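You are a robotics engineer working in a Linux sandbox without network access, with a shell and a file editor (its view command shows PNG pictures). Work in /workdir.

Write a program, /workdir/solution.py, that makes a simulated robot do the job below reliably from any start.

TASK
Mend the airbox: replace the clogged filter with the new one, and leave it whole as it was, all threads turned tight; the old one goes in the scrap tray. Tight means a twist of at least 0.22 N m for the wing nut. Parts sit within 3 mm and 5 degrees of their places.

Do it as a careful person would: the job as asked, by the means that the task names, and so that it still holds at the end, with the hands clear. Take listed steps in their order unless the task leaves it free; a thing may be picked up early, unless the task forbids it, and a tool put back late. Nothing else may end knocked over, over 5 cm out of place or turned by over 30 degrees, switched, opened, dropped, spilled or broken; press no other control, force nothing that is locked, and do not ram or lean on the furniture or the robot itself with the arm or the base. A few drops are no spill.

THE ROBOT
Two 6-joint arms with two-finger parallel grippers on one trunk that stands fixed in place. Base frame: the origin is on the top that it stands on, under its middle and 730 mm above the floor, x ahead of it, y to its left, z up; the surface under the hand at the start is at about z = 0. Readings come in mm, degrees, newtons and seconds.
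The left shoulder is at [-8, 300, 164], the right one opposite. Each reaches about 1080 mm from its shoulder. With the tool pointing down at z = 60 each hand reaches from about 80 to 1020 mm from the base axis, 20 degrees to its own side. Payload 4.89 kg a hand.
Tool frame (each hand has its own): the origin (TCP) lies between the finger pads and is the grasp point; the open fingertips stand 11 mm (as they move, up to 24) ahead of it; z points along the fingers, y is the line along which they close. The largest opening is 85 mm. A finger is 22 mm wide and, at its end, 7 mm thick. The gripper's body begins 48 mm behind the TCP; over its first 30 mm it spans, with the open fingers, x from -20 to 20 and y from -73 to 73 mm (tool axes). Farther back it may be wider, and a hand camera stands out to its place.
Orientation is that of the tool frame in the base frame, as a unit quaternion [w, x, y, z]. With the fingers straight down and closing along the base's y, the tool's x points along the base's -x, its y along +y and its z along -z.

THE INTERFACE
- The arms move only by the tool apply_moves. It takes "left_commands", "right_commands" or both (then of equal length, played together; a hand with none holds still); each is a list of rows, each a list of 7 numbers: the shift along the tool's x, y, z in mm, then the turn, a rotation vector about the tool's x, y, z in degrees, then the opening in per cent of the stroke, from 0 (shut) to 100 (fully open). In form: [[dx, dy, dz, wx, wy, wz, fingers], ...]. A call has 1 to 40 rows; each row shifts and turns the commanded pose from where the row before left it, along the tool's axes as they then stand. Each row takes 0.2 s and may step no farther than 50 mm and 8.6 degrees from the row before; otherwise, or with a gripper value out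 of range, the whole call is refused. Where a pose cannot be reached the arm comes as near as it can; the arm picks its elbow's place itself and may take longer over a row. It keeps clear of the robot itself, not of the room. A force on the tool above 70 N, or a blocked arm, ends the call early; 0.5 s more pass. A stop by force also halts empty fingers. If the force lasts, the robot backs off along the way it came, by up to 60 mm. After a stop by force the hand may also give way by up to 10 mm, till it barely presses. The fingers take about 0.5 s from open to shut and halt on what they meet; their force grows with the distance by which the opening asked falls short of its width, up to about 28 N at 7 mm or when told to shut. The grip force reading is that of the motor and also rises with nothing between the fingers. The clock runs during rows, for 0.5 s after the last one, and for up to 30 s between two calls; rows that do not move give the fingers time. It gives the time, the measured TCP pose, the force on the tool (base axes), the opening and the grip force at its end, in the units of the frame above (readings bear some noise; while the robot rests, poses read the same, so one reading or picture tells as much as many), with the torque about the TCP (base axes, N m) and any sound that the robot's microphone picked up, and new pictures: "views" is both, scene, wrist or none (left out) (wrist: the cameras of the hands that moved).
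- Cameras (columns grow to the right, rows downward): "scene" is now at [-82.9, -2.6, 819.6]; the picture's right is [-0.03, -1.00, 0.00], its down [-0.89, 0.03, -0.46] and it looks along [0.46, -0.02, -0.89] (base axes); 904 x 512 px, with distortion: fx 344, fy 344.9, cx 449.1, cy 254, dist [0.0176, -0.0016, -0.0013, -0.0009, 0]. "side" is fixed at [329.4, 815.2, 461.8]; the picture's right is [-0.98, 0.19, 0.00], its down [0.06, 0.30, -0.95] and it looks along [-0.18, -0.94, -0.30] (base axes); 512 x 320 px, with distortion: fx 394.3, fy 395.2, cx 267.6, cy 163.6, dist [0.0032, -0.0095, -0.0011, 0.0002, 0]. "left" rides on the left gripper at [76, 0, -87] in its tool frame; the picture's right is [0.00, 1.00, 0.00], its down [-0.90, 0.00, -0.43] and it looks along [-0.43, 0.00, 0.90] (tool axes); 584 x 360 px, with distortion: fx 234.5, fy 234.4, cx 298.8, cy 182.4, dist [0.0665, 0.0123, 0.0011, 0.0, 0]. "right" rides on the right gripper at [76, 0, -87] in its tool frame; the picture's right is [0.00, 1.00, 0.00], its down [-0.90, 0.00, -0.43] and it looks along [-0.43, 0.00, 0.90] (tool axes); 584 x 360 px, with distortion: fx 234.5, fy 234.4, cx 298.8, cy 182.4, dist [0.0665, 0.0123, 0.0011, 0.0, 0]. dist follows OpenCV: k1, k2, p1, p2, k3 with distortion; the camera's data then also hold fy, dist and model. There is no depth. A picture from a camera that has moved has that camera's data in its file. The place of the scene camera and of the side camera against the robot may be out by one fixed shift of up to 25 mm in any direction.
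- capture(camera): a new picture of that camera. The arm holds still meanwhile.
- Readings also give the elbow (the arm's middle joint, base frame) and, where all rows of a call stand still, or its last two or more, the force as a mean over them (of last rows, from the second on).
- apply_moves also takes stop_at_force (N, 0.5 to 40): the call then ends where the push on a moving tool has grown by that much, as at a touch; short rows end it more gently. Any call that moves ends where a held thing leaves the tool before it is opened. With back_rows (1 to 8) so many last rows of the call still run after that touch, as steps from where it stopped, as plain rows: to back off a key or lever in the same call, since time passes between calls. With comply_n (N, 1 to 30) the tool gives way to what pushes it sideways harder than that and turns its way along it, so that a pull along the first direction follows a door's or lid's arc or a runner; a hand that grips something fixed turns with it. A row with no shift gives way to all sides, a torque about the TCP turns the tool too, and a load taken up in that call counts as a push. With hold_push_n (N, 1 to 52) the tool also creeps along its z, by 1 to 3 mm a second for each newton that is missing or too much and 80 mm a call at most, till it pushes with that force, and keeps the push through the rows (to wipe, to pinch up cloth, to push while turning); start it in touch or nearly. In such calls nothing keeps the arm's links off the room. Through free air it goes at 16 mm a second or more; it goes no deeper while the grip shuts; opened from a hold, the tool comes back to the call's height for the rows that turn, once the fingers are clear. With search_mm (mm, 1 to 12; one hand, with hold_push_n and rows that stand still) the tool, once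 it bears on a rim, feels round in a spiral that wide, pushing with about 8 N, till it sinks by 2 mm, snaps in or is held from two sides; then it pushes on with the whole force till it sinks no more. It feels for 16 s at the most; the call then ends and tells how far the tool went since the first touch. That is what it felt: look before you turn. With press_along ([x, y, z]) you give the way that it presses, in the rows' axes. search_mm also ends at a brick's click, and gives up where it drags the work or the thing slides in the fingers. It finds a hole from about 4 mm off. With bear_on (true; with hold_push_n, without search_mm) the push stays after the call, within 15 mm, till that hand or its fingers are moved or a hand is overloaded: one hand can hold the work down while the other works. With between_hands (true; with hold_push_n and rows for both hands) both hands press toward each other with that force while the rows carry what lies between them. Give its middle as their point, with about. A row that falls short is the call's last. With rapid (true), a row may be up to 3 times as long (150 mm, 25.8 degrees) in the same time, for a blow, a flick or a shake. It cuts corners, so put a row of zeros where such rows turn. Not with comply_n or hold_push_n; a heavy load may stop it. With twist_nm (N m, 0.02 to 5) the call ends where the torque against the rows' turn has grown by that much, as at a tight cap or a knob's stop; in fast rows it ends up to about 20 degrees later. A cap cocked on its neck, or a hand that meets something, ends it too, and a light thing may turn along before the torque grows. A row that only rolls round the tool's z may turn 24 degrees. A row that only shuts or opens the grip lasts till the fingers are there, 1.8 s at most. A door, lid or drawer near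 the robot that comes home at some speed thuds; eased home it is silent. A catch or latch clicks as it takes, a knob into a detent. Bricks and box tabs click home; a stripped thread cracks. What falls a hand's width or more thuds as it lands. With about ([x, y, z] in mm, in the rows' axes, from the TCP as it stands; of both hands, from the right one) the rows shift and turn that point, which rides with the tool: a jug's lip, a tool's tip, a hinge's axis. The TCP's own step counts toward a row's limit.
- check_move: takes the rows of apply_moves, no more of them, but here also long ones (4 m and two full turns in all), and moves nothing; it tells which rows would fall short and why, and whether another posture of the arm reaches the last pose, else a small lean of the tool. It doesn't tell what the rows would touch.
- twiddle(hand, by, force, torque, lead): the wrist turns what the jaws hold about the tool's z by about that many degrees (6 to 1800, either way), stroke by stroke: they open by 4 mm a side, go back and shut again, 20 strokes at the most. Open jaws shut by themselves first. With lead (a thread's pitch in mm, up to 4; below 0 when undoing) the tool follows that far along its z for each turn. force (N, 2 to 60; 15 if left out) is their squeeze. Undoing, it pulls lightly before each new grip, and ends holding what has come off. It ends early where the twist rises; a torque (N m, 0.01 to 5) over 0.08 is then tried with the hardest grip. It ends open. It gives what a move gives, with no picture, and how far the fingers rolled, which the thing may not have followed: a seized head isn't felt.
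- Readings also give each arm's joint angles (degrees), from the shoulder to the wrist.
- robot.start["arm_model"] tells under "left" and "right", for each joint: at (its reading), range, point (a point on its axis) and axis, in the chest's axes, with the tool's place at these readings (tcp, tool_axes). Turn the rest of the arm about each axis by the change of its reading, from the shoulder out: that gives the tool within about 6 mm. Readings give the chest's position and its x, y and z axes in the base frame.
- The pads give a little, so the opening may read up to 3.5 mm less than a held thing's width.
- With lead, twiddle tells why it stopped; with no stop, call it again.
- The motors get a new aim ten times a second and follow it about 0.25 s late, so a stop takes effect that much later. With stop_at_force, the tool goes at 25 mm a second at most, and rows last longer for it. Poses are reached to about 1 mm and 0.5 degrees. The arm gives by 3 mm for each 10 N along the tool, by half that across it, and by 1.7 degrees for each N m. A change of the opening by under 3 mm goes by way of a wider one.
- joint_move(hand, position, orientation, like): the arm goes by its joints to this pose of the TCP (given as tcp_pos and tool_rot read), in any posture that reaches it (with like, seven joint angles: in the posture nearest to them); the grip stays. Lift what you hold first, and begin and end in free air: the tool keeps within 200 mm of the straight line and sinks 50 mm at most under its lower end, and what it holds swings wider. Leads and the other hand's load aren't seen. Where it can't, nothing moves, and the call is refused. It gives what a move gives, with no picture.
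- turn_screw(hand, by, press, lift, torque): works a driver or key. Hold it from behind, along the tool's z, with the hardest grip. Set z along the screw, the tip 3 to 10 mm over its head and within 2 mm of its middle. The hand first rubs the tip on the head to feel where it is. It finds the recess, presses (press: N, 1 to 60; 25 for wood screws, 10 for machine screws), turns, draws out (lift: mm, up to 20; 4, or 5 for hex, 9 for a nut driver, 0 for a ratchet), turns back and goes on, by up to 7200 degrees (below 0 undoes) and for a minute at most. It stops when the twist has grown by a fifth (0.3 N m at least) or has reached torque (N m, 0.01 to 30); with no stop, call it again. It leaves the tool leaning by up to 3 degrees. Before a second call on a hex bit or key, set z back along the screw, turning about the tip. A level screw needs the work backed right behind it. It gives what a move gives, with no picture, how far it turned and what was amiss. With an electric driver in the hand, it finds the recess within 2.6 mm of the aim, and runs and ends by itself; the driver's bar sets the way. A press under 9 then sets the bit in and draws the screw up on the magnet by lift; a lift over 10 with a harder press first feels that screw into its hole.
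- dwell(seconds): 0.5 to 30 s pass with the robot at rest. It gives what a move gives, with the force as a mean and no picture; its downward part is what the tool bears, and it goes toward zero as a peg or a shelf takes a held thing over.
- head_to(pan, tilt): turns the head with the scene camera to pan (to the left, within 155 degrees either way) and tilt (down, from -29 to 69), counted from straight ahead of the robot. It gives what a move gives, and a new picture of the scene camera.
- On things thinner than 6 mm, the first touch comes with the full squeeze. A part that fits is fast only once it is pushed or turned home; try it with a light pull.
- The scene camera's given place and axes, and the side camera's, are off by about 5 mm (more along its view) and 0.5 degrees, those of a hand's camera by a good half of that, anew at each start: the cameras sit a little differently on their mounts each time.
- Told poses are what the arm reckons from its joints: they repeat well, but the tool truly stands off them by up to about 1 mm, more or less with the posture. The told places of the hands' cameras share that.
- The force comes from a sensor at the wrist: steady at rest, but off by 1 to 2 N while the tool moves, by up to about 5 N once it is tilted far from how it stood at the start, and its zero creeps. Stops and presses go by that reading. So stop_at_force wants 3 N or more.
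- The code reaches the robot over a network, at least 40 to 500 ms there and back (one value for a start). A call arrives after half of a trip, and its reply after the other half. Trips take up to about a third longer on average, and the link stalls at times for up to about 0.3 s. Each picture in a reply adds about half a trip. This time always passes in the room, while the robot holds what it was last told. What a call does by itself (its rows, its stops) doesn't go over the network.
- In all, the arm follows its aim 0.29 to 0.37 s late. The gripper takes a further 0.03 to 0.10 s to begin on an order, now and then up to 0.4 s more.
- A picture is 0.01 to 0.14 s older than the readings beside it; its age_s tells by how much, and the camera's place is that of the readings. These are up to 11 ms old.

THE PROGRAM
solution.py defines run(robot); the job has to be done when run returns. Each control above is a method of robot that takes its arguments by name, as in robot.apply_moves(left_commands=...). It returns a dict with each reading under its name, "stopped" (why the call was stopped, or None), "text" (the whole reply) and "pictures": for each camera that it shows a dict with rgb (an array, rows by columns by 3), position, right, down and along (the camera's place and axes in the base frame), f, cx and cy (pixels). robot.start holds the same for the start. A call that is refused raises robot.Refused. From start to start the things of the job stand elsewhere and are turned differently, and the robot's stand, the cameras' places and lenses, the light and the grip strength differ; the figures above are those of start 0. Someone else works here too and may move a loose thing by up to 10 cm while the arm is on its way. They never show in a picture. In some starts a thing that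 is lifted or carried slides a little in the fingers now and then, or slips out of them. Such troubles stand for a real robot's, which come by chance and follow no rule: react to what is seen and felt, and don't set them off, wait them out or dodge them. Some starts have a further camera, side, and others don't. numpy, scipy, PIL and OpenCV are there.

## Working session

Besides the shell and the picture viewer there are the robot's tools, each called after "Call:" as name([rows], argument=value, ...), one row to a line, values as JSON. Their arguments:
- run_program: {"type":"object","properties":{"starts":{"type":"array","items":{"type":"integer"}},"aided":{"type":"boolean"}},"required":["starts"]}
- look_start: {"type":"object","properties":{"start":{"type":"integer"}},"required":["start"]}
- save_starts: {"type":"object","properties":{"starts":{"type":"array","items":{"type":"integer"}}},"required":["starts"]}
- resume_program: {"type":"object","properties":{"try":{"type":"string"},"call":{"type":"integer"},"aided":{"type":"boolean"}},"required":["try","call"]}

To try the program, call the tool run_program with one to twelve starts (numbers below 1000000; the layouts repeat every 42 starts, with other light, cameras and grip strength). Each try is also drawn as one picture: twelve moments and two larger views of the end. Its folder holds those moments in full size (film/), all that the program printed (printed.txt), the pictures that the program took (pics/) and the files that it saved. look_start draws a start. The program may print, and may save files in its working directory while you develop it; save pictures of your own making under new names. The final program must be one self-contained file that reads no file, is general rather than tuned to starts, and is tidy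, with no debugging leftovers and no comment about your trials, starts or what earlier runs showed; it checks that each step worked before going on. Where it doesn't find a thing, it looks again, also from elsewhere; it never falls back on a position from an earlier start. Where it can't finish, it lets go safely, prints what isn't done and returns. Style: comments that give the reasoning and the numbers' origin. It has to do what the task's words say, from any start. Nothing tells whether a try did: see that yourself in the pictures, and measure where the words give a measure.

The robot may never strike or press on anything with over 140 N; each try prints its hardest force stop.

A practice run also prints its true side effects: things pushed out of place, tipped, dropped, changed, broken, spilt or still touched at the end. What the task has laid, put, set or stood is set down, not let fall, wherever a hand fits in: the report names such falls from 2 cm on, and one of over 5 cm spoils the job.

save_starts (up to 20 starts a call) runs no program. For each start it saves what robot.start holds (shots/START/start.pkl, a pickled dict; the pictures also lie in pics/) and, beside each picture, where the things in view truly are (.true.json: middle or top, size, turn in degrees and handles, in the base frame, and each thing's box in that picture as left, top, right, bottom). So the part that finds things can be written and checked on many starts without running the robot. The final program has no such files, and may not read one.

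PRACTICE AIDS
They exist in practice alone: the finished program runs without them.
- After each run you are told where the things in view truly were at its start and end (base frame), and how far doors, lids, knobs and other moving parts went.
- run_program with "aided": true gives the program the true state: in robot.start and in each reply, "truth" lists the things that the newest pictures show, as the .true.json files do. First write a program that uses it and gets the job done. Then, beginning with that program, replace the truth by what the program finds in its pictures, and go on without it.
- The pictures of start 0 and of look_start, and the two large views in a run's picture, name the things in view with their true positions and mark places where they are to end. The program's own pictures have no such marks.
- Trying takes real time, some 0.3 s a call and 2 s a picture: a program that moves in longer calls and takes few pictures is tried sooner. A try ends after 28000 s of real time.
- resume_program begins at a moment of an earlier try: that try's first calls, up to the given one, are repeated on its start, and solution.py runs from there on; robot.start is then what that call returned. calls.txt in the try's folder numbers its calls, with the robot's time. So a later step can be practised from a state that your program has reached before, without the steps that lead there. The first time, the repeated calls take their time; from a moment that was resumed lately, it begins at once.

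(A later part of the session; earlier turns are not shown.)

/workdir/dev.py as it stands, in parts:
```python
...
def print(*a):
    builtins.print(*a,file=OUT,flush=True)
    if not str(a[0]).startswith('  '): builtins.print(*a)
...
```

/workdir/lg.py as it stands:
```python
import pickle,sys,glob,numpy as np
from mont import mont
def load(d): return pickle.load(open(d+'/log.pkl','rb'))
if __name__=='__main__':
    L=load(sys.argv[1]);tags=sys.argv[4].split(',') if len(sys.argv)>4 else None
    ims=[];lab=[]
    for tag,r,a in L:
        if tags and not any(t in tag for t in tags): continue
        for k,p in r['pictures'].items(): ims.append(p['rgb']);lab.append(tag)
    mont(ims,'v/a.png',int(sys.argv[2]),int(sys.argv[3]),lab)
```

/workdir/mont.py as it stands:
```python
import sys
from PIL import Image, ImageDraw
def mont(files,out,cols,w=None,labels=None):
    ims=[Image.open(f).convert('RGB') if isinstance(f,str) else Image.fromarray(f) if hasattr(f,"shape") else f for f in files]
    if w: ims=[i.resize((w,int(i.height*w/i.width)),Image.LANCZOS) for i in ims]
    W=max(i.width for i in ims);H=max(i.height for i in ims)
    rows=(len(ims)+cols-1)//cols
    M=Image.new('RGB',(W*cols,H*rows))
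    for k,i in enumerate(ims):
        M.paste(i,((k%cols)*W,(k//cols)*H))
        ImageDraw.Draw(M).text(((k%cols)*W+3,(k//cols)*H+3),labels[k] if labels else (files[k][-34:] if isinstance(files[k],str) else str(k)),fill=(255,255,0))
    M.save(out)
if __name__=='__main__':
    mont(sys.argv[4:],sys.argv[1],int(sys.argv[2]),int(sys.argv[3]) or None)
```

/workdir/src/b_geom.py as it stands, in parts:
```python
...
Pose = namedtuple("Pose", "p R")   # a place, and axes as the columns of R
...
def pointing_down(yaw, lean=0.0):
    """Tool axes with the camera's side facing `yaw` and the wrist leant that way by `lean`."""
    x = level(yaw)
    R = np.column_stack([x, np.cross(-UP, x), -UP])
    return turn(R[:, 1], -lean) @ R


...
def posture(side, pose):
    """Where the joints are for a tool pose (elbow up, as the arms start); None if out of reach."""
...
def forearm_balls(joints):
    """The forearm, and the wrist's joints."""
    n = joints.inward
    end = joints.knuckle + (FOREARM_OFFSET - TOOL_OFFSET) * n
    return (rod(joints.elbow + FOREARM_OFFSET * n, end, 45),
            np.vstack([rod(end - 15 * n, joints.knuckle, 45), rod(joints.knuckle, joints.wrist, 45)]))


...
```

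Call:
run_program(starts=[2,3,17,7], aided=true)

```text
start 2: the program ran to its end; ended at 496 s after 242 calls; force stops 0; side effects: none; picture: runs/038_start2/film.png
truly, at the start (base frame, mm): new filter middle [277.0, -133.0, 33.0], turned 151.0 degrees; airbox cover middle [130.0, -100.0, 121.0], turned -90.0 degrees; wing nut middle [130.0, -100.0, 174.0], turned -90.0 degrees; scrap tray top [140.0, 230.0, 4.0], turned -90.0 degrees; leaflet middle [468.0, -135.0, 133.0], turned -84.0 degrees
truly, at the end (base frame, mm): new filter middle [277.0, -133.0, 33.0], turned 151.0 degrees; airbox cover middle [130.0, -100.0, 121.0], turned -90.0 degrees; wing nut middle [291.0, -235.0, 10.0], turned -118.0 degrees; scrap tray top [140.0, 230.0, 4.0], turned -90.0 degrees; leaflet middle [468.0, -135.0, 133.0], turned -84.0 degrees
DROPPED wing nut found [335.9  -1.2   9.7]/y23/t95
RESTORED wing nut [ 277.4 -243.3    9.2]/y135/t112
RESTORED wing nut [367.7 104.3   0. ]/y-0/t0
DROPPED wing nut found [195.  117.4   0. ]/y73/t0
DROPPED wing nut found [192.3  29.7   0. ]/y66/t0
The airbox is mended.

start 3: the program ran to its end; ended at 829 s after 375 calls; force stops 1, the hardest at 70 N; side effects: none; picture: runs/038_start3/film.png
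truly, at the start (base frame, mm): new filter middle [275.0, 251.0, 33.0], turned 131.0 degrees; airbox cover middle [170.0, 100.0, 121.0], turned 90.0 degrees; wing nut middle [170.0, 100.0, 174.0], turned 90.0 degrees; scrap tray top [160.0, -230.0, 4.0], turned 90.0 degrees
truly, at the end (base frame, mm): new filter middle [275.0, 251.0, 33.0], turned 131.0 degrees; airbox cover middle [170.0, 100.0, 121.0], turned 90.0 degrees; wing nut middle [94.0, 127.0, 5.0], turned 40.0 degrees; scrap tray top [159.0, -233.0, 4.0], turned 89.0 degrees; scrap tray middle [159.0, -233.0, 15.0], turned 89.0 degrees
DROPPED wing nut found [ 242.7 -160.     0. ]/y148/t0
DROPPED wing nut found [130.9 -80.8   9.2]/y126/t112
RESTORED wing nut [268.8 -61.8   0. ]/y-60/t0
wing nut: it is nowhere to be seen
Stopped: it is nowhere to be seen. Not done: drop; take the wing nut off

start 17: the program ran to its end; ended at 853 s after 398 calls; force stops 0; side effects: none; picture: runs/038_start17/film.png
truly, at the start (base frame, mm): new filter middle [381.0, 193.0, 33.0], turned 7.0 degrees; airbox cover middle [370.0, 0.0, 121.0], turned 90.0 degrees; wing nut middle [370.0, 0.0, 174.0], turned 90.0 degrees; scrap tray top [360.0, -330.0, 4.0], turned 90.0 degrees; scrap tray middle [360.0, -330.0, 15.0], turned 90.0 degrees; leaflet middle [171.0, 83.0, 133.0], turned 87.0 degrees
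truly, at the end (base frame, mm): new filter middle [381.0, 193.0, 33.0], turned 7.0 degrees; airbox cover middle [370.0, 0.0, 121.0], turned 90.0 degrees; wing nut middle [219.0, -161.0, 5.0], turned 40.0 degrees; scrap tray top [360.0, -330.0, 4.0], turned 90.0 degrees; scrap tray middle [360.0, -330.0, 15.0], turned 90.0 degrees; leaflet middle [171.0, 83.0, 133.0], turned 87.0 degrees
DROPPED wing nut found [311.3 258.3   9.2]/y-145/t112
RESTORED wing nut [362.6 299.8   9.2]/y166/t112
wing nut: it is no longer there
RESTORED wing nut [369.7 310.1   0. ]/y150/t0
DROPPED wing nut found [ 226.2 -167.6    5.7]/y-139/t95
wing nut: there is no way to it
wing nut: there is no way to it
wing nut: there is no way to it
wing nut: there is no way to it
wing nut: there is no way to it
wing nut: there is no way to it
wing nut: there is no way to it
wing nut: there is no way to it
wing nut: there is no way to it
wing nut: there is no way to it
wing nut: there is no way to it
wing nut: there is no way to it
Stopped: the wing nut could not be handled. Not done: drop; take the wing nut off

start 7: the program ran to its end; ended at 1546 s after 652 calls; force stops 1, the hardest at 70 N; side effects: pressed on filter bench with the arm or base; picture: runs/038_start7/film.png
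truly, at the start (base frame, mm): new filter middle [289.0, -202.0, 33.0], turned 63.0 degrees; airbox cover middle [130.0, -100.0, 121.0], turned -90.0 degrees; wing nut middle [130.0, -100.0, 174.0], turned -90.0 degrees; scrap tray top [140.0, 230.0, 4.0], turned -90.0 degrees; leaflet middle [477.0, -33.0, 133.0], turned -79.0 degrees
truly, at the end (base frame, mm): new filter middle [289.0, -202.0, 33.0], turned 63.0 degrees; airbox cover middle [130.0, -100.0, 121.0], turned -90.0 degrees; wing nut middle [296.0, -70.0, 10.0], turned -18.0 degrees; scrap tray top [140.0, 230.0, 4.0], turned -90.0 degrees; leaflet middle [479.0, -33.0, 133.0], turned -79.0 degrees; scrap tray middle [140.0, 230.0, 15.0], turned -90.0 degrees
DROPPED wing nut found [ 248.4 -118.3    9.2]/y-7/t112
wing nut: it is no longer there
wing nut: it is no longer there
wing nut: it is no longer there
wing nut: it is no longer there
wing nut: it is no longer there
wing nut: it is no longer there
wing nut: it is no longer there
wing nut: it is no longer there
wing nut: it is no longer there
RESTORED wing nut [320.1 -98.9   0. ]/y170/t0
DROPPED wing nut found [260.9  59.9   9.2]/y-157/t112
wing nut: it is no longer there
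RESTORED wing nut [319.6 -95.6   0. ]/y-0/t0
DROPPED wing nut found [353.8  59.   -0. ]/y81/t0
The airbox is mended.
```

```bash
cd /workdir; for s in 3 7; do echo == $s; grep -v "is_on_thread\|make_way" runs/038_start$s/out.txt | grep -B12 -A5 "passed its limit" | cut -c1-200; done
```

```text
== 3
   58.5 #9 find_standing . 0.00 1.40 . -> None 
   58.5 #9 find_standing . 0.00 0.50 -> [275.  250.4   0. ]/y0/t0 
   213.1 #9 take wing nut -> None @[169.8  99.7 224.9]/y48/t180 w12.3 r165 F[ 0.4  0.6 -0.8] T0.0
  DROP wing nut [ 226.3 -160.    47.1]/y44/t47
   248.3 #11 find_fallen wing nut . . [170.1  99.8 194.6] -> (0.78, [ 242.4 -159.7    0. ]/y147/t0) 
   259.9 #13 find_fallen wing nut . . [170.1  99.8 194.6] -> (1.45, [ 242.7 -160.     0. ]/y148/t0) 
   259.9 #13 look_closely wing nut [ 242.4 -159.7    0. ]/y147/t0 -> True @[ 241.4 -159.7   89. ]/y120/t180 w84.8 r-90 F[ 0.1  0.8 -0.7] T0.0
   259.9 #13 search wing nut [ 232.1 -156.4    0. ] -> None @[ 241.4 -159.7   89. ]/y120/t180 w84.8 r-90 F[ 0.1  0.8 -0.7] T0.0
DROPPED wing nut found [ 242.7 -160.     0. ]/y148/t0
   265.0 #13 approach wing nut . -> (P38.0/1.0, [ 246.2 -153.9   23.5]/y-165/t180) @[ 245.1 -154.2   79.5]/y-165/t180 w61.9 r-16 F[ 0.4  0.2 -0.3] T0.02
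   265.0 #14 find_again wing nut . False -> (0.82, [ 241.9 -160.4    0. ]/y146/t0) 
   270.7 #15 find_again wing nut . False -> (0.59, [ 241.5 -160.3    0. ]/y146/t0) 
   stop 273.4 [ 246.  -154.1   24.3]/y-165/t180 stopped in row 1 (right hand): the force on the tool passed its limit at 70 N (the reading []
   273.4 #15 close_on wing nut P38.0/1.0 -> None @[ 246.  -154.1   24.3]/y-165/t180 w22.7 r-16 F[ 0.1 -0.4  2.1] T0.01
   275.9 #15 lift wing nut -> None @[ 246.3 -154.    64.1]/y-165/t180 w14.8 r-16 F[ 0.7  0.2 -0.9] T0.0
   275.9 #15 take wing nut -> None @[ 246.3 -154.    64.1]/y-165/t180 w14.8 r-16 F[ 0.7  0.2 -0.9] T0.0
  DROP wing nut [123.8 -91.2  38.6]/y74/t54
   298.2 #17 find_fallen wing nut . . [170.1  99.8 194.6] -> (1.51, [130.1 -80.3   9.2]/y124/t112) 
== 7
   1094.9 #85 close_on wing nut P12.4/2.5 -> None @[320.5 -98.9  26.4]/y170/t180 w12.8 r40 F[-0.1  0.3  0.4] T-0.02
   1097.8 #85 lift wing nut -> None @[320.3 -99.1  66.8]/y170/t180 w12.8 r40 F[-0.4  0.2 -0.9] T-0.02
   1097.8 #85 take wing nut -> None @[320.3 -99.1  66.8]/y170/t180 w12.8 r40 F[-0.4  0.2 -0.9] T-0.02
  DROP wing nut [243.  34.  50.]/y-42/t50
   1130.6 #87 find_fallen wing nut . . [129.9 -99.9 194.5] -> (1.70, [261.   59.3   9.2]/y-158/t112) 
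   1144.8 #89 find_fallen wing nut . . [129.9 -99.9 194.5] -> (2.25, [260.9  59.9   9.2]/y-157/t112) 
   1144.8 #89 look_closely wing nut [261.   59.3   9.2]/y-158/t112 -> True @[258.2  67.5  84.1]/y49/t180 w85.1 r-90 F[-0.1  0.1  0.4] T0.0
   1144.8 #89 search wing nut [245.5  27.2   0. ] -> None @[258.2  67.5  84.1]/y49/t180 w85.1 r-90 F[-0.1  0.1  0.4] T0.0
DROPPED wing nut found [260.9  59.9   9.2]/y-157/t112
   1150.6 #89 approach wing nut . -> (P38.0/-3.5, [255.4  73.2  24.8]/y113/t158) @[247.6  92.8  75.8]/y113/t158 w61.9 r-35 F[ 0.5 -0.2 -0.2] T-0.04
   1150.6 #90 find_again wing nut . False -> (1.23, [260.6  60.4   9.2]/y-158/t112) 
   1155.9 #91 find_again wing nut . False -> (1.06, [260.6  60.5   9.2]/y-158/t112) 
   stop 1161.5 [255.4  73.4  24.9]/y113/t158 stopped in row 1 (left hand): the force on the tool passed its limit at 70 N (the readings []
   1161.5 #91 close_on wing nut P38.0/-3.5 -> None @[255.4  73.4  24.9]/y113/t158 w39.6 r-33 F[-1.2  1.8  3.3] T-0.05
   1163.9 #91 lift wing nut -> None @[254.9  73.6  54.8]/y113/t158 w38.0 r-33 F[-0.1  0.5 -0.7] T-0.05
   1163.9 #91 take wing nut -> None @[254.9  73.6  54.8]/y113/t158 w38.0 r-33 F[-0.1  0.5 -0.7] T-0.05
   1173.7 #91 carry wing nut [319.9 -95.9   2.9]/y-0/t25 35.00 -> True @[319.9 -81.5  53.4]/y-90/t115 w38.0 r140 F[0.2 0.7 0.4] T-0.07
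   stop 1176.9 [319.5 -81.3  37.1]/y-91/t115 stopped in row 4 (left hand): the arm was blocked (forearm on something outside); the comm []
```

```bash
cd /workdir && grep -v "is_on_thread\|make_way" runs/038_start7/out.txt | grep -B2 -A6 "blocked" | cut -c1-260; grep -v "is_on_thread\|make_way" runs/038_start7/out.txt | sed -n '/DROP wing/,$p' | sed -n 5,42p | cut -c1-200; cat > t46.py <<'EOF'
from vt import *
P=Pose(np.array([319.5,-81.3,37.1]),pointing_down(-91,-65));j=posture('left',P);print(j)
print(forearm_balls(j))
EOF
python3 t46.py; grep -n "117[0-9]\.[0-9] s" runs/038_start7/calls.txt; ls runs/038_start7 runs/038_start7/film
```

```text
   401.1 #24 take wing nut -> None @[299.9 -72.7  56.2]/y-25/t158 w38.0 r-160 F[-0.4 -0.9 -0.1] T-0.08
   416.8 #24 carry wing nut [319.9 -95.9   2.9]/y-0/t25 35.00 -> True @[320.7 -81.   53.9]/y-90/t115 w38.0 r140 F[0.2 0.4 0.6] T-0.09
   stop 420.1 [320.3 -80.8  36.8]/y-91/t115 stopped in row 5 (left hand): the arm was blocked (forearm on something outside); the comm []
   424.1 #24 stand wing nut [319.9 -95.9   2.9]/y-0/t25 -> None @[320.6 -31.   59.3]/y-91/t115 w59.9 r129 F[0.3 0.3 0.1] T-0.11
   424.1 #25 find_again wing nut . False -> (0.14, [256.6 -51.7   0. ]/y-67/t0) 
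wing nut: it is no longer there
   430.4 #25 let_go wing nut -> [320.3 -96.1   0. ] @[320.8  18.9  82.2]/y-91/t115 w82.1 r112 F[ 0.5  0.  -0.1] T-0.14
   445.4 #27 find_fallen wing nut . . [129.9 -99.9 194.5] -> (1.87, [319.7 -85.1   4.5]/y172/t87) 
   459.4 #29 find_fallen wing nut . . [129.9 -99.9 194.5] -> (1.95, [319.6 -85.6   9.2]/y171/t112) 
--
   483.7 #31 take wing nut -> None @[322.2 -71.5  54.2]/y81/t158 w38.0 r-57 F[-0.1  0.2 -0.1] T-0.04
   494.2 #31 carry wing nut [319.9 -95.9   2.9]/y-0/t25 35.00 -> True @[320.2 -81.2  52.3]/y-90/t115 w38.0 r141 F[0.7 0.7 0.3] T-0.15
   stop 497.1 [320.3 -81.1  38.2]/y-91/t115 stopped in row 3 (left hand): the arm was blocked (forearm on something outside); the comm []
   501.1 #31 stand wing nut [319.9 -95.9   2.9]/y-0/t25 -> None @[319.5 -31.3  60.7]/y-91/t115 w59.6 r130 F[ 0.5  0.6 -0.2] T-0.13
   501.1 #32 find_again wing nut . False -> (0.13, [ 316.1 -113.     0. ]/y135/t0) 
wing nut: it is no longer there
   507.4 #32 let_go wing nut -> [320.4 -95.9   0. ] @[319.3  18.7  83.7]/y-90/t115 w81.5 r113 F[ 0.2 -0.7 -0.2] T-0.11
   522.2 #34 find_fallen wing nut . . [129.9 -99.9 194.5] -> (1.63, [ 318.1 -114.2   -0.6]/y-42/t91) 
   537.3 #36 find_fallen wing nut . . [129.9 -99.9 194.5] -> (1.42, [ 317.4 -114.3    9.2]/y-39/t112) 
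--
   567.6 #38 take wing nut -> None @[ 308.2 -125.6   54.8]/y-129/t158 w38.0 r113 F[ 0.  -0.5 -0.8] T0.0
   575.1 #38 carry wing nut [319.9 -95.9   2.9]/y-0/t25 35.00 -> True @[319.3 -81.6  52.1]/y-90/t115 w38.0 r141 F[0.4 0.3 0.6] T-0.12
   stop 577.9 [319.5 -81.7  38.6]/y-91/t115 stopped in row 2 (left hand): the arm was blocked (forearm on something outside); the comm []
   581.8 #38 stand wing nut [319.9 -95.9   2.9]/y-0/t25 -> None @[319.  -31.6  61.3]/y-91/t115 w59.9 r130 F[0.1 0.1 0.1] T-0.09
   581.8 #39 find_again wing nut . False -> (0.15, [253.8 -54.2   0. ]/y-68/t0) 
wing nut: it is no longer there
   588.4 #39 let_go wing nut -> [319.7 -96.3   0. ] @[318.6  17.9  84.3]/y-91/t115 w82.1 r114 F[ 0.3 -0.1  0.1] T-0.12
   603.3 #41 find_fallen wing nut . . [129.9 -99.9 194.5] -> (1.39, [320.4 -86.3   9.2]/y179/t112) 
   617.3 #43 find_fallen wing nut . . [129.9 -99.9 194.5] -> (2.16, [320.4 -86.4   9.2]/y179/t112) 
--
   646.1 #45 take wing nut -> None @[320.7 -71.6  55.7]/y89/t158 w38.0 r-48 F[-0.1  0.2 -0.3] T-0.05
   656.5 #45 carry wing nut [319.9 -95.9   2.9]/y-0/t25 35.00 -> True @[320.3 -80.3  52.9]/y-90/t115 w38.0 r140 F[0.4 0.4 1.1] T-0.12
   stop 659.8 [320.3 -80.2  37. ]/y-91/t115 stopped in row 4 (left hand): the arm was blocked (forearm on something outside); the comm []
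   663.7 #45 stand wing nut [319.9 -95.9   2.9]/y-0/t25 -> None @[320.  -29.9  59.4]/y-91/t115 w59.6 r129 F[ 0.4 -0.2  0.3] T-0.11
   663.7 #46 find_again wing nut . False -> (0.13, [256.1 -51.6   0. ]/y-66/t0) 
wing nut: it is no longer there
   670.4 #46 let_go wing nut -> [320.3 -95.3   0. ] @[319.7  19.7  82.6]/y-91/t115 w81.5 r112 F[-0.2 -0.6 -0.1] T-0.04
   685.3 #48 find_fallen wing nut . . [129.9 -99.9 194.5] -> (1.31, [317.  -83.3   9.2]/y-160/t112) 
   699.4 #50 find_fallen wing nut . . [129.9 -99.9 194.5] -> (2.16, [316.6 -82.2   9.2]/y-163/t112) 
--
   722.6 #52 take wing nut -> None @[312.4 -68.1  55.7]/y108/t158 w38.0 r-27 F[-0.1 -0.2  0. ] T-0.04
   732.4 #52 carry wing nut [319.9 -95.9   2.9]/y-0/t25 35.00 -> True @[320.  -81.   53.9]/y-90/t115 w38.0 r140 F[0.9 0.8 0.2] T-0.19
   stop 736.0 [320.1 -81.3  35.4]/y-91/t115 stopped in row 6 (left hand): the arm was blocked (forearm on something outside); the comm []
   740.0 #52 stand wing nut [319.9 -95.9   2.9]/y-0/t25 -> None @[319.9 -31.   58.7]/y-91/t115 w59.9 r129 F[0.9 0.  0.2] T-0.18
   740.0 #53 find_again wing nut . False -> (0.15, [255.3 -50.5   0. ]/y-71/t0) 
wing nut: it is no longer there
   746.6 #53 let_go wing nut -> [320.1 -96.1   0. ] @[319.9  18.6  81.7]/y-91/t115 w82.1 r112 F[0.8 0.2 0.5] T-0.18
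   761.5 #55 find_fallen wing nut . . [129.9 -99.9 194.5] -> (2.07, [321.1 -86.6   4.8]/y179/t88) 
   775.6 #57 find_fallen wing nut . . [129.9 -99.9 194.5] -> (1.97, [320.4 -87.3   9.2]/y177/t112) 
--
   806.2 #59 take wing nut -> None @[321.3 -72.6  55. ]/y87/t158 w38.0 r-51 F[ 0.1 -0.2  0. ] T-0.03
   816.5 #59 carry wing nut [319.9 -95.9   2.9]/y-0/t25 35.00 -> True @[320.1 -80.   54.2]/y-90/t115 w38.0 r140 F[0.9 0.4 0.4] T-0.17
   stop 819.7 [320.1 -80.2  37.7]/y-91/t115 stopped in row 4 (left hand): the arm was blocked (forearm on something outside); the comm []
   823.7 #59 stand wing nut [319.9 -95.9   2.9]/y-0/t25 -> None @[319.4 -30.2  60.5]/y-91/t115 w59.9 r129 F[ 0.9 -0.3  0.6] T-0.2
   823.7 #60 find_again wing nut . False -> (0.06, [246.7 -42.8   0. ]/y-41/t0) 
wing nut: it is no longer there
   830.3 #60 let_go wing nut -> [320.1 -95.1   0. ] @[320.4  20.3  83.2]/y-91/t115 w82.1 r112 F[0.8 0.1 0. ] T-0.16
   845.3 #62 find_fallen wing nut . . [129.9 -99.9 194.5] -> (1.43, [321.5 -87.3   9.2]/y-178/t112) 
   859.4 #64 find_fallen wing nut . . [129.9 -99.9 194.5] -> (2.09, [321.5 -87.2   9.2]/y-177/t112) 
--
   884.9 #66 take wing nut -> None @[321.  -72.7  55.1]/y93/t158 w38.0 r-44 F[ 0.5 -0.1  0.2] T-0.07
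   895.0 #66 carry wing nut [319.9 -95.9   2.9]/y-0/t25 35.00 -> True @[320.4 -81.3  52.3]/y-90/t115 w38.0 r140 F[0.9 0.9 0.5] T-0.19
   stop 898.1 [320.3 -81.2  37.6]/y-91/t115 stopped in row 3 (left hand): the arm was blocked (forearm on something outside); the comm []
   902.0 #66 stand wing nut [319.9 -95.9   2.9]/y-0/t25 -> None @[320.2 -30.6  60.7]/y-91/t115 w59.6 r129 F[0.  0.2 0.3] T-0.09
   902.0 #67 find_again wing nut . False -> (0.12, [256.1 -52.6   0. ]/y-67/t0) 
wing nut: it is no longer there
   908.5 #67 let_go wing nut -> [320.3 -96.2   0. ] @[320.3  19.1  83.3]/y-91/t115 w81.5 r112 F[ 0.8 -0.2 -0.3] T-0.16
   923.5 #69 find_fallen wing nut . . [129.9 -99.9 194.5] -> (1.41, [317.8 -83.7   9.2]/y-158/t112) 
   937.6 #71 find_fallen wing nut . . [129.9 -99.9 194.5] -> (2.14, [317.  -83.1   9.2]/y-162/t112) 
--
   959.3 #73 take wing nut -> None @[312.7 -69.8  55.1]/y108/t158 w38.0 r-26 F[-0.3  0.1  0.1] T-0.03
   969.0 #73 carry wing nut [319.9 -95.9   2.9]/y0/t25 35.00 -> True @[319.7 -81.6  52.6]/y-90/t115 w38.0 r140 F[0.2 0.9 0.9] T-0.09
   stop 972.3 [319.7 -81.5  36.2]/y-90/t115 stopped in row 5 (left hand): the arm was blocked (forearm on something outside); the comm []
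   976.2 #73 stand wing nut [319.9 -95.9   2.9]/y0/t25 -> None @[319.5 -31.7  59.6]/y-91/t115 w59.9 r130 F[0.1 0.6 0.1] T-0.07
   976.2 #74 find_again wing nut . False -> (0.13, [255.3 -53.4   0. ]/y-66/t0) 
wing nut: it is no longer there
   982.8 #74 let_go wing nut -> [319.8 -96.1   0. ] @[319.2  17.8  82. ]/y-90/t115 w82.1 r113 F[ 0.5 -0.2  0.2] T-0.13
   997.7 #76 find_fallen wing nut . . [129.9 -99.9 194.5] -> (1.98, [319.1 -86.    3.3]/y178/t85) 
   1011.8 #78 find_fallen wing nut . . [129.9 -99.9 194.5] -> (2.04, [319.1 -86.8   9.2]/y177/t112) 
--
   1039.1 #80 take wing nut -> None @[320.3 -72.1  55.1]/y87/t158 w38.0 r-51 F[-0.2  0.4 -0.3] T-0.02
   1049.5 #80 carry wing nut [319.9 -95.9   2.9]/y-0/t25 35.00 -> True @[320.7 -81.3  53.5]/y-90/t115 w38.0 r140 F[0.4 0.7 0.3] T-0.12
   stop 1052.8 [320.4 -81.5  37.3]/y-90/t115 stopped in row 5 (left hand): the arm was blocked (forearm on something outside); the comm []
   1056.7 #80 stand wing nut [319.9 -95.9   2.9]/y-0/t25 -> None @[320.1 -31.4  60.2]/y-90/t115 w59.6 r130 F[0.4 0.4 0.3] T-0.11
   1056.7 #81 find_again wing nut . False -> (0.60, [320.4 -98.1   0. ]/y-10/t0) 
   1071.9 #83 find_fallen wing nut . . [129.9 -99.9 194.5] -> (1.51, [320.1 -98.9   0. ]/y170/t0) 
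   1071.9 #83 look_closely wing nut [320.4 -98.1   0. ]/y-10/t0 -> True @[320.3 -97.8  87.8]/y40/t180 w85.1 r-90 F[-0.4  0.4  0. ] T-0.01
RESTORED wing nut [320.1 -98.9   0. ]/y170/t0
   1079.8 #83 approach wing nut . -> (P12.4/2.5, [320.1 -98.9  26.5]/y170/t180) @[320.4 -97.7  81.7]/y170/t180 w36.4 r40 F[-0.6  0.3  0. ] T-0.01
--
   1163.9 #91 take wing nut -> None @[254.9  73.6  54.8]/y113/t158 w38.0 r-33 F[-0.1  0.5 -0.7] T-0.05
   1173.7 #91 carry wing nut [319.9 -95.9   2.9]/y-0/t25 35.00 -> True @[319.9 -81.5  53.4]/y-90/t115 w38.0 r140 F[0.2 0.7 0.4] T-0.07
   stop 1176.9 [319.5 -81.3  37.1]/y-91/t115 stopped in row 4 (left hand): the arm was blocked (forearm on something outside); the comm []
   1180.8 #91 stand wing nut [319.9 -95.9   2.9]/y-0/t25 -> None @[319.3 -31.1  59.9]/y-91/t115 w59.9 r130 F[ 0.1  0.7 -0.3] T-0.07
   1180.8 #92 find_again wing nut . False -> (0.13, [255.4 -52.8   0. ]/y-66/t0) 
wing nut: it is no longer there
   1187.2 #92 let_go wing nut -> [319.6 -95.9   0. ] @[319.2  17.9  83.1]/y-91/t115 w82.1 r113 F[0.4 0.3 0.4] T-0.12
   1202.0 #94 find_fallen wing nut . . [129.9 -99.9 194.5] -> (1.94, [319.6 -87.6   3.6]/y-179/t90) 
   1215.9 #96 find_fallen wing nut . . [129.9 -99.9 194.5] -> (2.01, [321.3 -88.6   9.2]/y-175/t112) 
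--
   1239.6 #98 take wing nut -> None @[319.8 -74.5  55.8]/y95/t158 w38.0 r-41 F[-0.2  0.6  0. ] T-0.03
   1249.7 #98 carry wing nut [319.9 -95.9   2.9]/y-0/t25 35.00 -> True @[319.4 -80.4  53.2]/y-90/t115 w38.0 r140 F[0.1 0.4 0.9] T-0.09
   stop 1253.0 [319.5 -80.5  36.3]/y-90/t115 stopped in row 5 (left hand): the arm was blocked (forearm on something outside); the comm []
   1256.9 #98 stand wing nut [319.9 -95.9   2.9]/y-0/t25 -> None @[319.  -30.6  59.3]/y-90/t115 w59.9 r130 F[0.3 0.6 0.4] T-0.13
   1256.9 #99 find_again wing nut . False -> (0.60, [320.5 -98.8   0. ]/y-0/t0) 
RESTORED wing nut [319.6 -95.6   0. ]/y-0/t0
   1264.3 #99 approach wing nut . -> (P12.4/2.5, [319.6 -95.6  26.5]/y180/t180) @[319.6 -95.5  81.4]/y-180/t180 w36.7 r50 F[-0.3  0.2  0.3] T0.0
   1264.3 #100 find_again wing nut . False -> (0.90, [319.7 -99.5   0. ]/y-1/t0) 
   1269.7 #101 find_again wing nut . False -> (0.98, [319.6 -99.1   0. ]/y-2/t0) 
   284.9 #13 search wing nut [260.  -99.5   0. ] -> None @[ 248.4 -126.   125.1]/y33/t180 w85.1 r-90 F[ 0.4 -0.1  0. ] T-0.01
DROPPED wing nut found [ 248.4 -118.3    9.2]/y-7/t112
   293.5 #13 approach wing nut . -> (P38.0/1.0, [ 250.8 -132.9   23.5]/y-30/t180) @[ 251.3 -132.3   78.8]/y-30/t180 w62.5 r-152 F[0.  0.1 0. ] T0.0
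   293.5 #14 find_again wing nut . False -> (0.91, [ 247.4 -118.4    9.2]/y-5/t112) 
   300.4 #15 find_again wing nut . False -> (0.98, [ 248.  -119.5    9.2]/y-5/t112) 
   306.9 #15 close_on wing nut P38.0/1.0 -> None @[ 251.1 -133.2   24.3]/y-30/t180 w12.4 r-152 F[-0.8 -0.7  1.9] T-0.01
   309.1 #15 lift wing nut -> None @[ 251.2 -132.8   53.5]/y-30/t179 w12.4 r-152 F[ 0.2 -0.2 -0.6] T-0.03
   309.1 #15 take wing nut -> None @[ 251.2 -132.8   53.5]/y-30/t179 w12.4 r-152 F[ 0.2 -0.2 -0.6] T-0.03
   313.1 #15 carry wing nut [290.4 -65.1   9.2]/y53/t112 35.00 -> True @[298.9 -60.3  58.7]/y30/t180 w12.4 r-101 F[-0.7 -0.7 -0.4] T0.01
   stop 319.5 [299.2 -60.8  24.4]/y30/t180 stopped in row 20 (left hand): the force on the tool changed by as much as was asked; the  []
   323.4 #15 stand wing nut [290.4 -65.1   9.2]/y53/t112 -> None @[298.7 -60.5  79.4]/y30/t180 w34.4 r-101 F[-0.6  0.  -0.4] T-0.03
   323.4 #16 find_again wing nut . False -> (0.85, [287.7 -67.7   9.2]/y66/t112) 
   336.2 #18 find_fallen wing nut . . [129.9 -99.9 194.5] -> (0.60, [286.8 -66.1   9.2]/y64/t112) 
   336.2 #18 look_closely wing nut [287.7 -67.7   9.2]/y66/t112 -> False @[295.4 -71.4  84.6]/y-140/t180 w85.1 r90 F[ 0.   0.1 -0.3] T0.02
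wing nut: it is no longer there
   342.6 #18 let_go wing nut -> [295.6 -71.3  84.7] @[295.7 -71.4 140. ]/y-140/t180 w85.1 r90 F[-0.3 -0.1 -0.1] T-0.02
   353.9 #20 find_fallen wing nut . . [129.9 -99.9 194.5] -> (0.96, [286.4 -66.1   9.2]/y66/t112) 
   368.5 #22 find_fallen wing nut . . [129.9 -99.9 194.5] -> (0.77, [286.4 -66.3   9.2]/y65/t112) 
   368.5 #22 look_closely wing nut [286.4 -66.1   9.2]/y66/t112 -> True @[294.8 -70.   84.4]/y-140/t180 w85.1 r90 F[-0.4  0.1  0.1] T0.0
   368.5 #22 search wing nut [295.6 -71.3  84.7] -> None @[294.8 -70.   84.4]/y-140/t180 w85.1 r90 F[-0.4  0.1  0.1] T0.0
   381.7 #22 approach wing nut . -> (P38.0/-3.5, [299.5 -72.3  24.8]/y-25/t158) @[318.3 -81.8  75.7]/y-25/t158 w62.5 r-160 F[-1.3 -0.5  0.1] T-0.06
   381.7 #23 find_again wing nut . False -> (0.98, [288.  -66.6   9.2]/y62/t112) 
   388.8 #24 find_again wing nut . False -> (1.03, [287.9 -67.4   9.2]/y64/t112) 
   398.6 #24 close_on wing nut P38.0/-3.5 -> None @[299.8 -72.5  25.3]/y-25/t158 w38.0 r-160 F[-0.3 -0.7  0.3] T-0.06
   401.1 #24 lift wing nut -> None @[299.9 -72.7  56.2]/y-25/t158 w38.0 r-160 F[-0.4 -0.9 -0.1] T-0.08
   401.1 #24 take wing nut -> None @[299.9 -72.7  56.2]/y-25/t158 w38.0 r-160 F[-0.4 -0.9 -0.1] T-0.08
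   416.8 #24 carry wing nut [319.9 -95.9   2.9]/y-0/t25 35.00 -> True @[320.7 -81.   53.9]/y-90/t115 w38.0 r140 F[0.2 0.4 0.6] T-0.09
   stop 420.1 [320.3 -80.8  36.8]/y-91/t115 stopped in row 5 (left hand): the arm was blocked (forearm on something outside); the comm []
   424.1 #24 stand wing nut [319.9 -95.9   2.9]/y-0/t25 -> None @[320.6 -31.   59.3]/y-91/t115 w59.9 r129 F[0.3 0.3 0.1] T-0.11
   424.1 #25 find_again wing nut . False -> (0.14, [256.6 -51.7   0. ]/y-67/t0) 
wing nut: it is no longer there
   430.4 #25 let_go wing nut -> [320.3 -96.1   0. ] @[320.8  18.9  82.2]/y-91/t115 w82.1 r112 F[ 0.5  0.  -0.1] T-0.14
   445.4 #27 find_fallen wing nut . . [129.9 -99.9 194.5] -> (1.87, [319.7 -85.1   4.5]/y172/t87) 
   459.4 #29 find_fallen wing nut . . [129.9 -99.9 194.5] -> (1.95, [319.6 -85.6   9.2]/y171/t112) 
   459.4 #29 look_closely wing nut [319.7 -85.1   4.5]/y172/t87 -> True @[320.8 -76.   83. ]/y-139/t180 w84.8 r90 F[ 0.  -0.1  0.3] T-0.02
   459.4 #29 search wing nut [320.3 -96.1   0. ] -> None @[320.8 -76.   83. ]/y-139/t180 w84.8 r90 F[ 0.  -0.1  0.3] T-0.02
   467.7 #29 approach wing nut . -> (P38.0/-3.5, [321.8 -71.4  24.8]/y81/t158) @[325.2 -50.9  75.9]/y81/t158 w61.9 r-59 F[0.2 0.1 0.3] T-0.02
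   467.7 #30 find_again wing nut . False -> (1.31, [319.7 -85.    9.2]/y172/t112) 
Posture(heading=-26.639637747969623, inward=array([-0.45, -0.89,  0.  ]), elbow=array([329.86, 284.63, 463.12]), knuckle=array([257.81, 170.86,  71.35]), wrist=array([323.33, 137.99, 139.37]), roll=138.63580399626022)
(array([[326.72, 278.37, 463.12,  45.  ],
       [325.8 , 278.84, 432.99,  45.  ],
       [324.88, 279.3 , 402.85,  45.  ],
       [323.96, 279.76, 372.72,  45.  ],
       [323.04, 280.22, 342.58,  45.  ],
       [322.12, 280.68, 312.44,  45.  ],
       [321.2 , 281.14, 282.31,  45.  ],
       [320.28, 281.61, 252.17,  45.  ],
       [319.36, 282.07, 222.03,  45.  ],
       [318.43, 282.53, 191.9 ,  45.  ],
       [317.51, 282.99, 161.76,  45.  ],
       [316.59, 283.45, 131.63,  45.  ],
       [315.67, 283.92, 101.49,  45.  ],
       [314.75, 284.38,  71.35,  45.  ]]), array([[321.48, 297.79,  71.35,  45.  ],
       [308.74, 272.4 ,  71.35,  45.  ],
       [296.01, 247.02,  71.35,  45.  ],
       [283.27, 221.63,  71.35,  45.  ],
       [270.54, 196.25,  71.35,  45.  ],
       [257.81, 170.86,  71.35,  45.  ],
       [257.81, 170.86,  71.35,  45.  ],
       [274.19, 162.64,  88.36,  45.  ],
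       [290.57, 154.43, 105.36,  45.  ],
       [306.95, 146.21, 122.37,  45.  ],
       [323.33, 137.99, 139.37,  45.  ]]))
501:501 1173.7 s apply_moves
502:502 1175.2 s apply_moves
503:503 1176.9 s apply_moves
504:504 1178.9 s apply_moves
runs/038_start7:
calls.txt
film
film.png
log.pkl
out.txt
pics
printed.txt
set.pkl
solution.py

runs/038_start7/film:
00_0s.png
01_47s.png
02_107s.png
03_153s.png
04_248s.png
05_345s.png
06_542s.png
07_753s.png
08_929s.png
09_1087s.png
10_1347s.png
11_1546s.png
```

```bash
cd /workdir && ls && wc -l src/*.py && cat build.py && cat ed.py
```

```text
aided.py
build.py
build0.py
cams.py
crop.py
dev.py
dev_drop.py
devlib.py
e1.py
e2.py
e3.py
e4.py
e5.py
e6.py
e7.py
e8.py
e9.py
ed.py
lf.py
lg.py
mont.py
ortho.py
out.txt
pics
plan.py
runs
s1.py
sh.py
shots
solution.py
src
src_034
src_035
start0
t1.py
t10.py
t11.py
t12.py
t13.py
t14.py
t15.py
t16.py
t17.py
t18.py
t19.py
t2.py
t20.py
t21.py
t22.py
t23.py
t24.py
t25.py
t26.py
t27.py
t28.py
t3.py
t30.py
t31.py
t32.py
t33.py
t4.py
t40.py
t41.py
t42.py
t43.py
t44.py
t45.py
t46.py
t5.py
t6.py
t7.py
t8.py
t9.py
tbl.py
truth_eyes.py
v
vt.py
x1.py
x2.py
x3.py
x4.py
x5.py
   39 src/a_head.py
  215 src/b_geom.py
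  218 src/c_arm.py
  107 src/d0_shapes.py
   63 src/d_parts.py
  361 src/e_eyes.py
  591 src/f_job.py
 1594 total
import sys,glob
parts=sorted(glob.glob('src/[a-y]*_*.py'))
s=''.join(open(p).read() for p in parts)
for extra in sys.argv[1:]: s+='\n\n'+open(extra).read()
open('solution.py','w').write(s)
def sub(path,a,b):
    s=open(path).read();assert s.count(a)==1,(path,s.count(a),a);open(path,'w').write(s.replace(a,b))
def cut(path,a,b,new):
    "replace from a up to (not incl.) b"
    s=open(path).read();i=s.index(a);j=s.index(b,i+1) if b else len(s);open(path,'w').write(s[:i]+new+s[j:])
h='src/a_head.py';g='src/b_geom.py';c='src/c_arm.py';sh='src/d0_shapes.py';d='src/d_parts.py';e='src/e_eyes.py';f='src/f_job.py'
```

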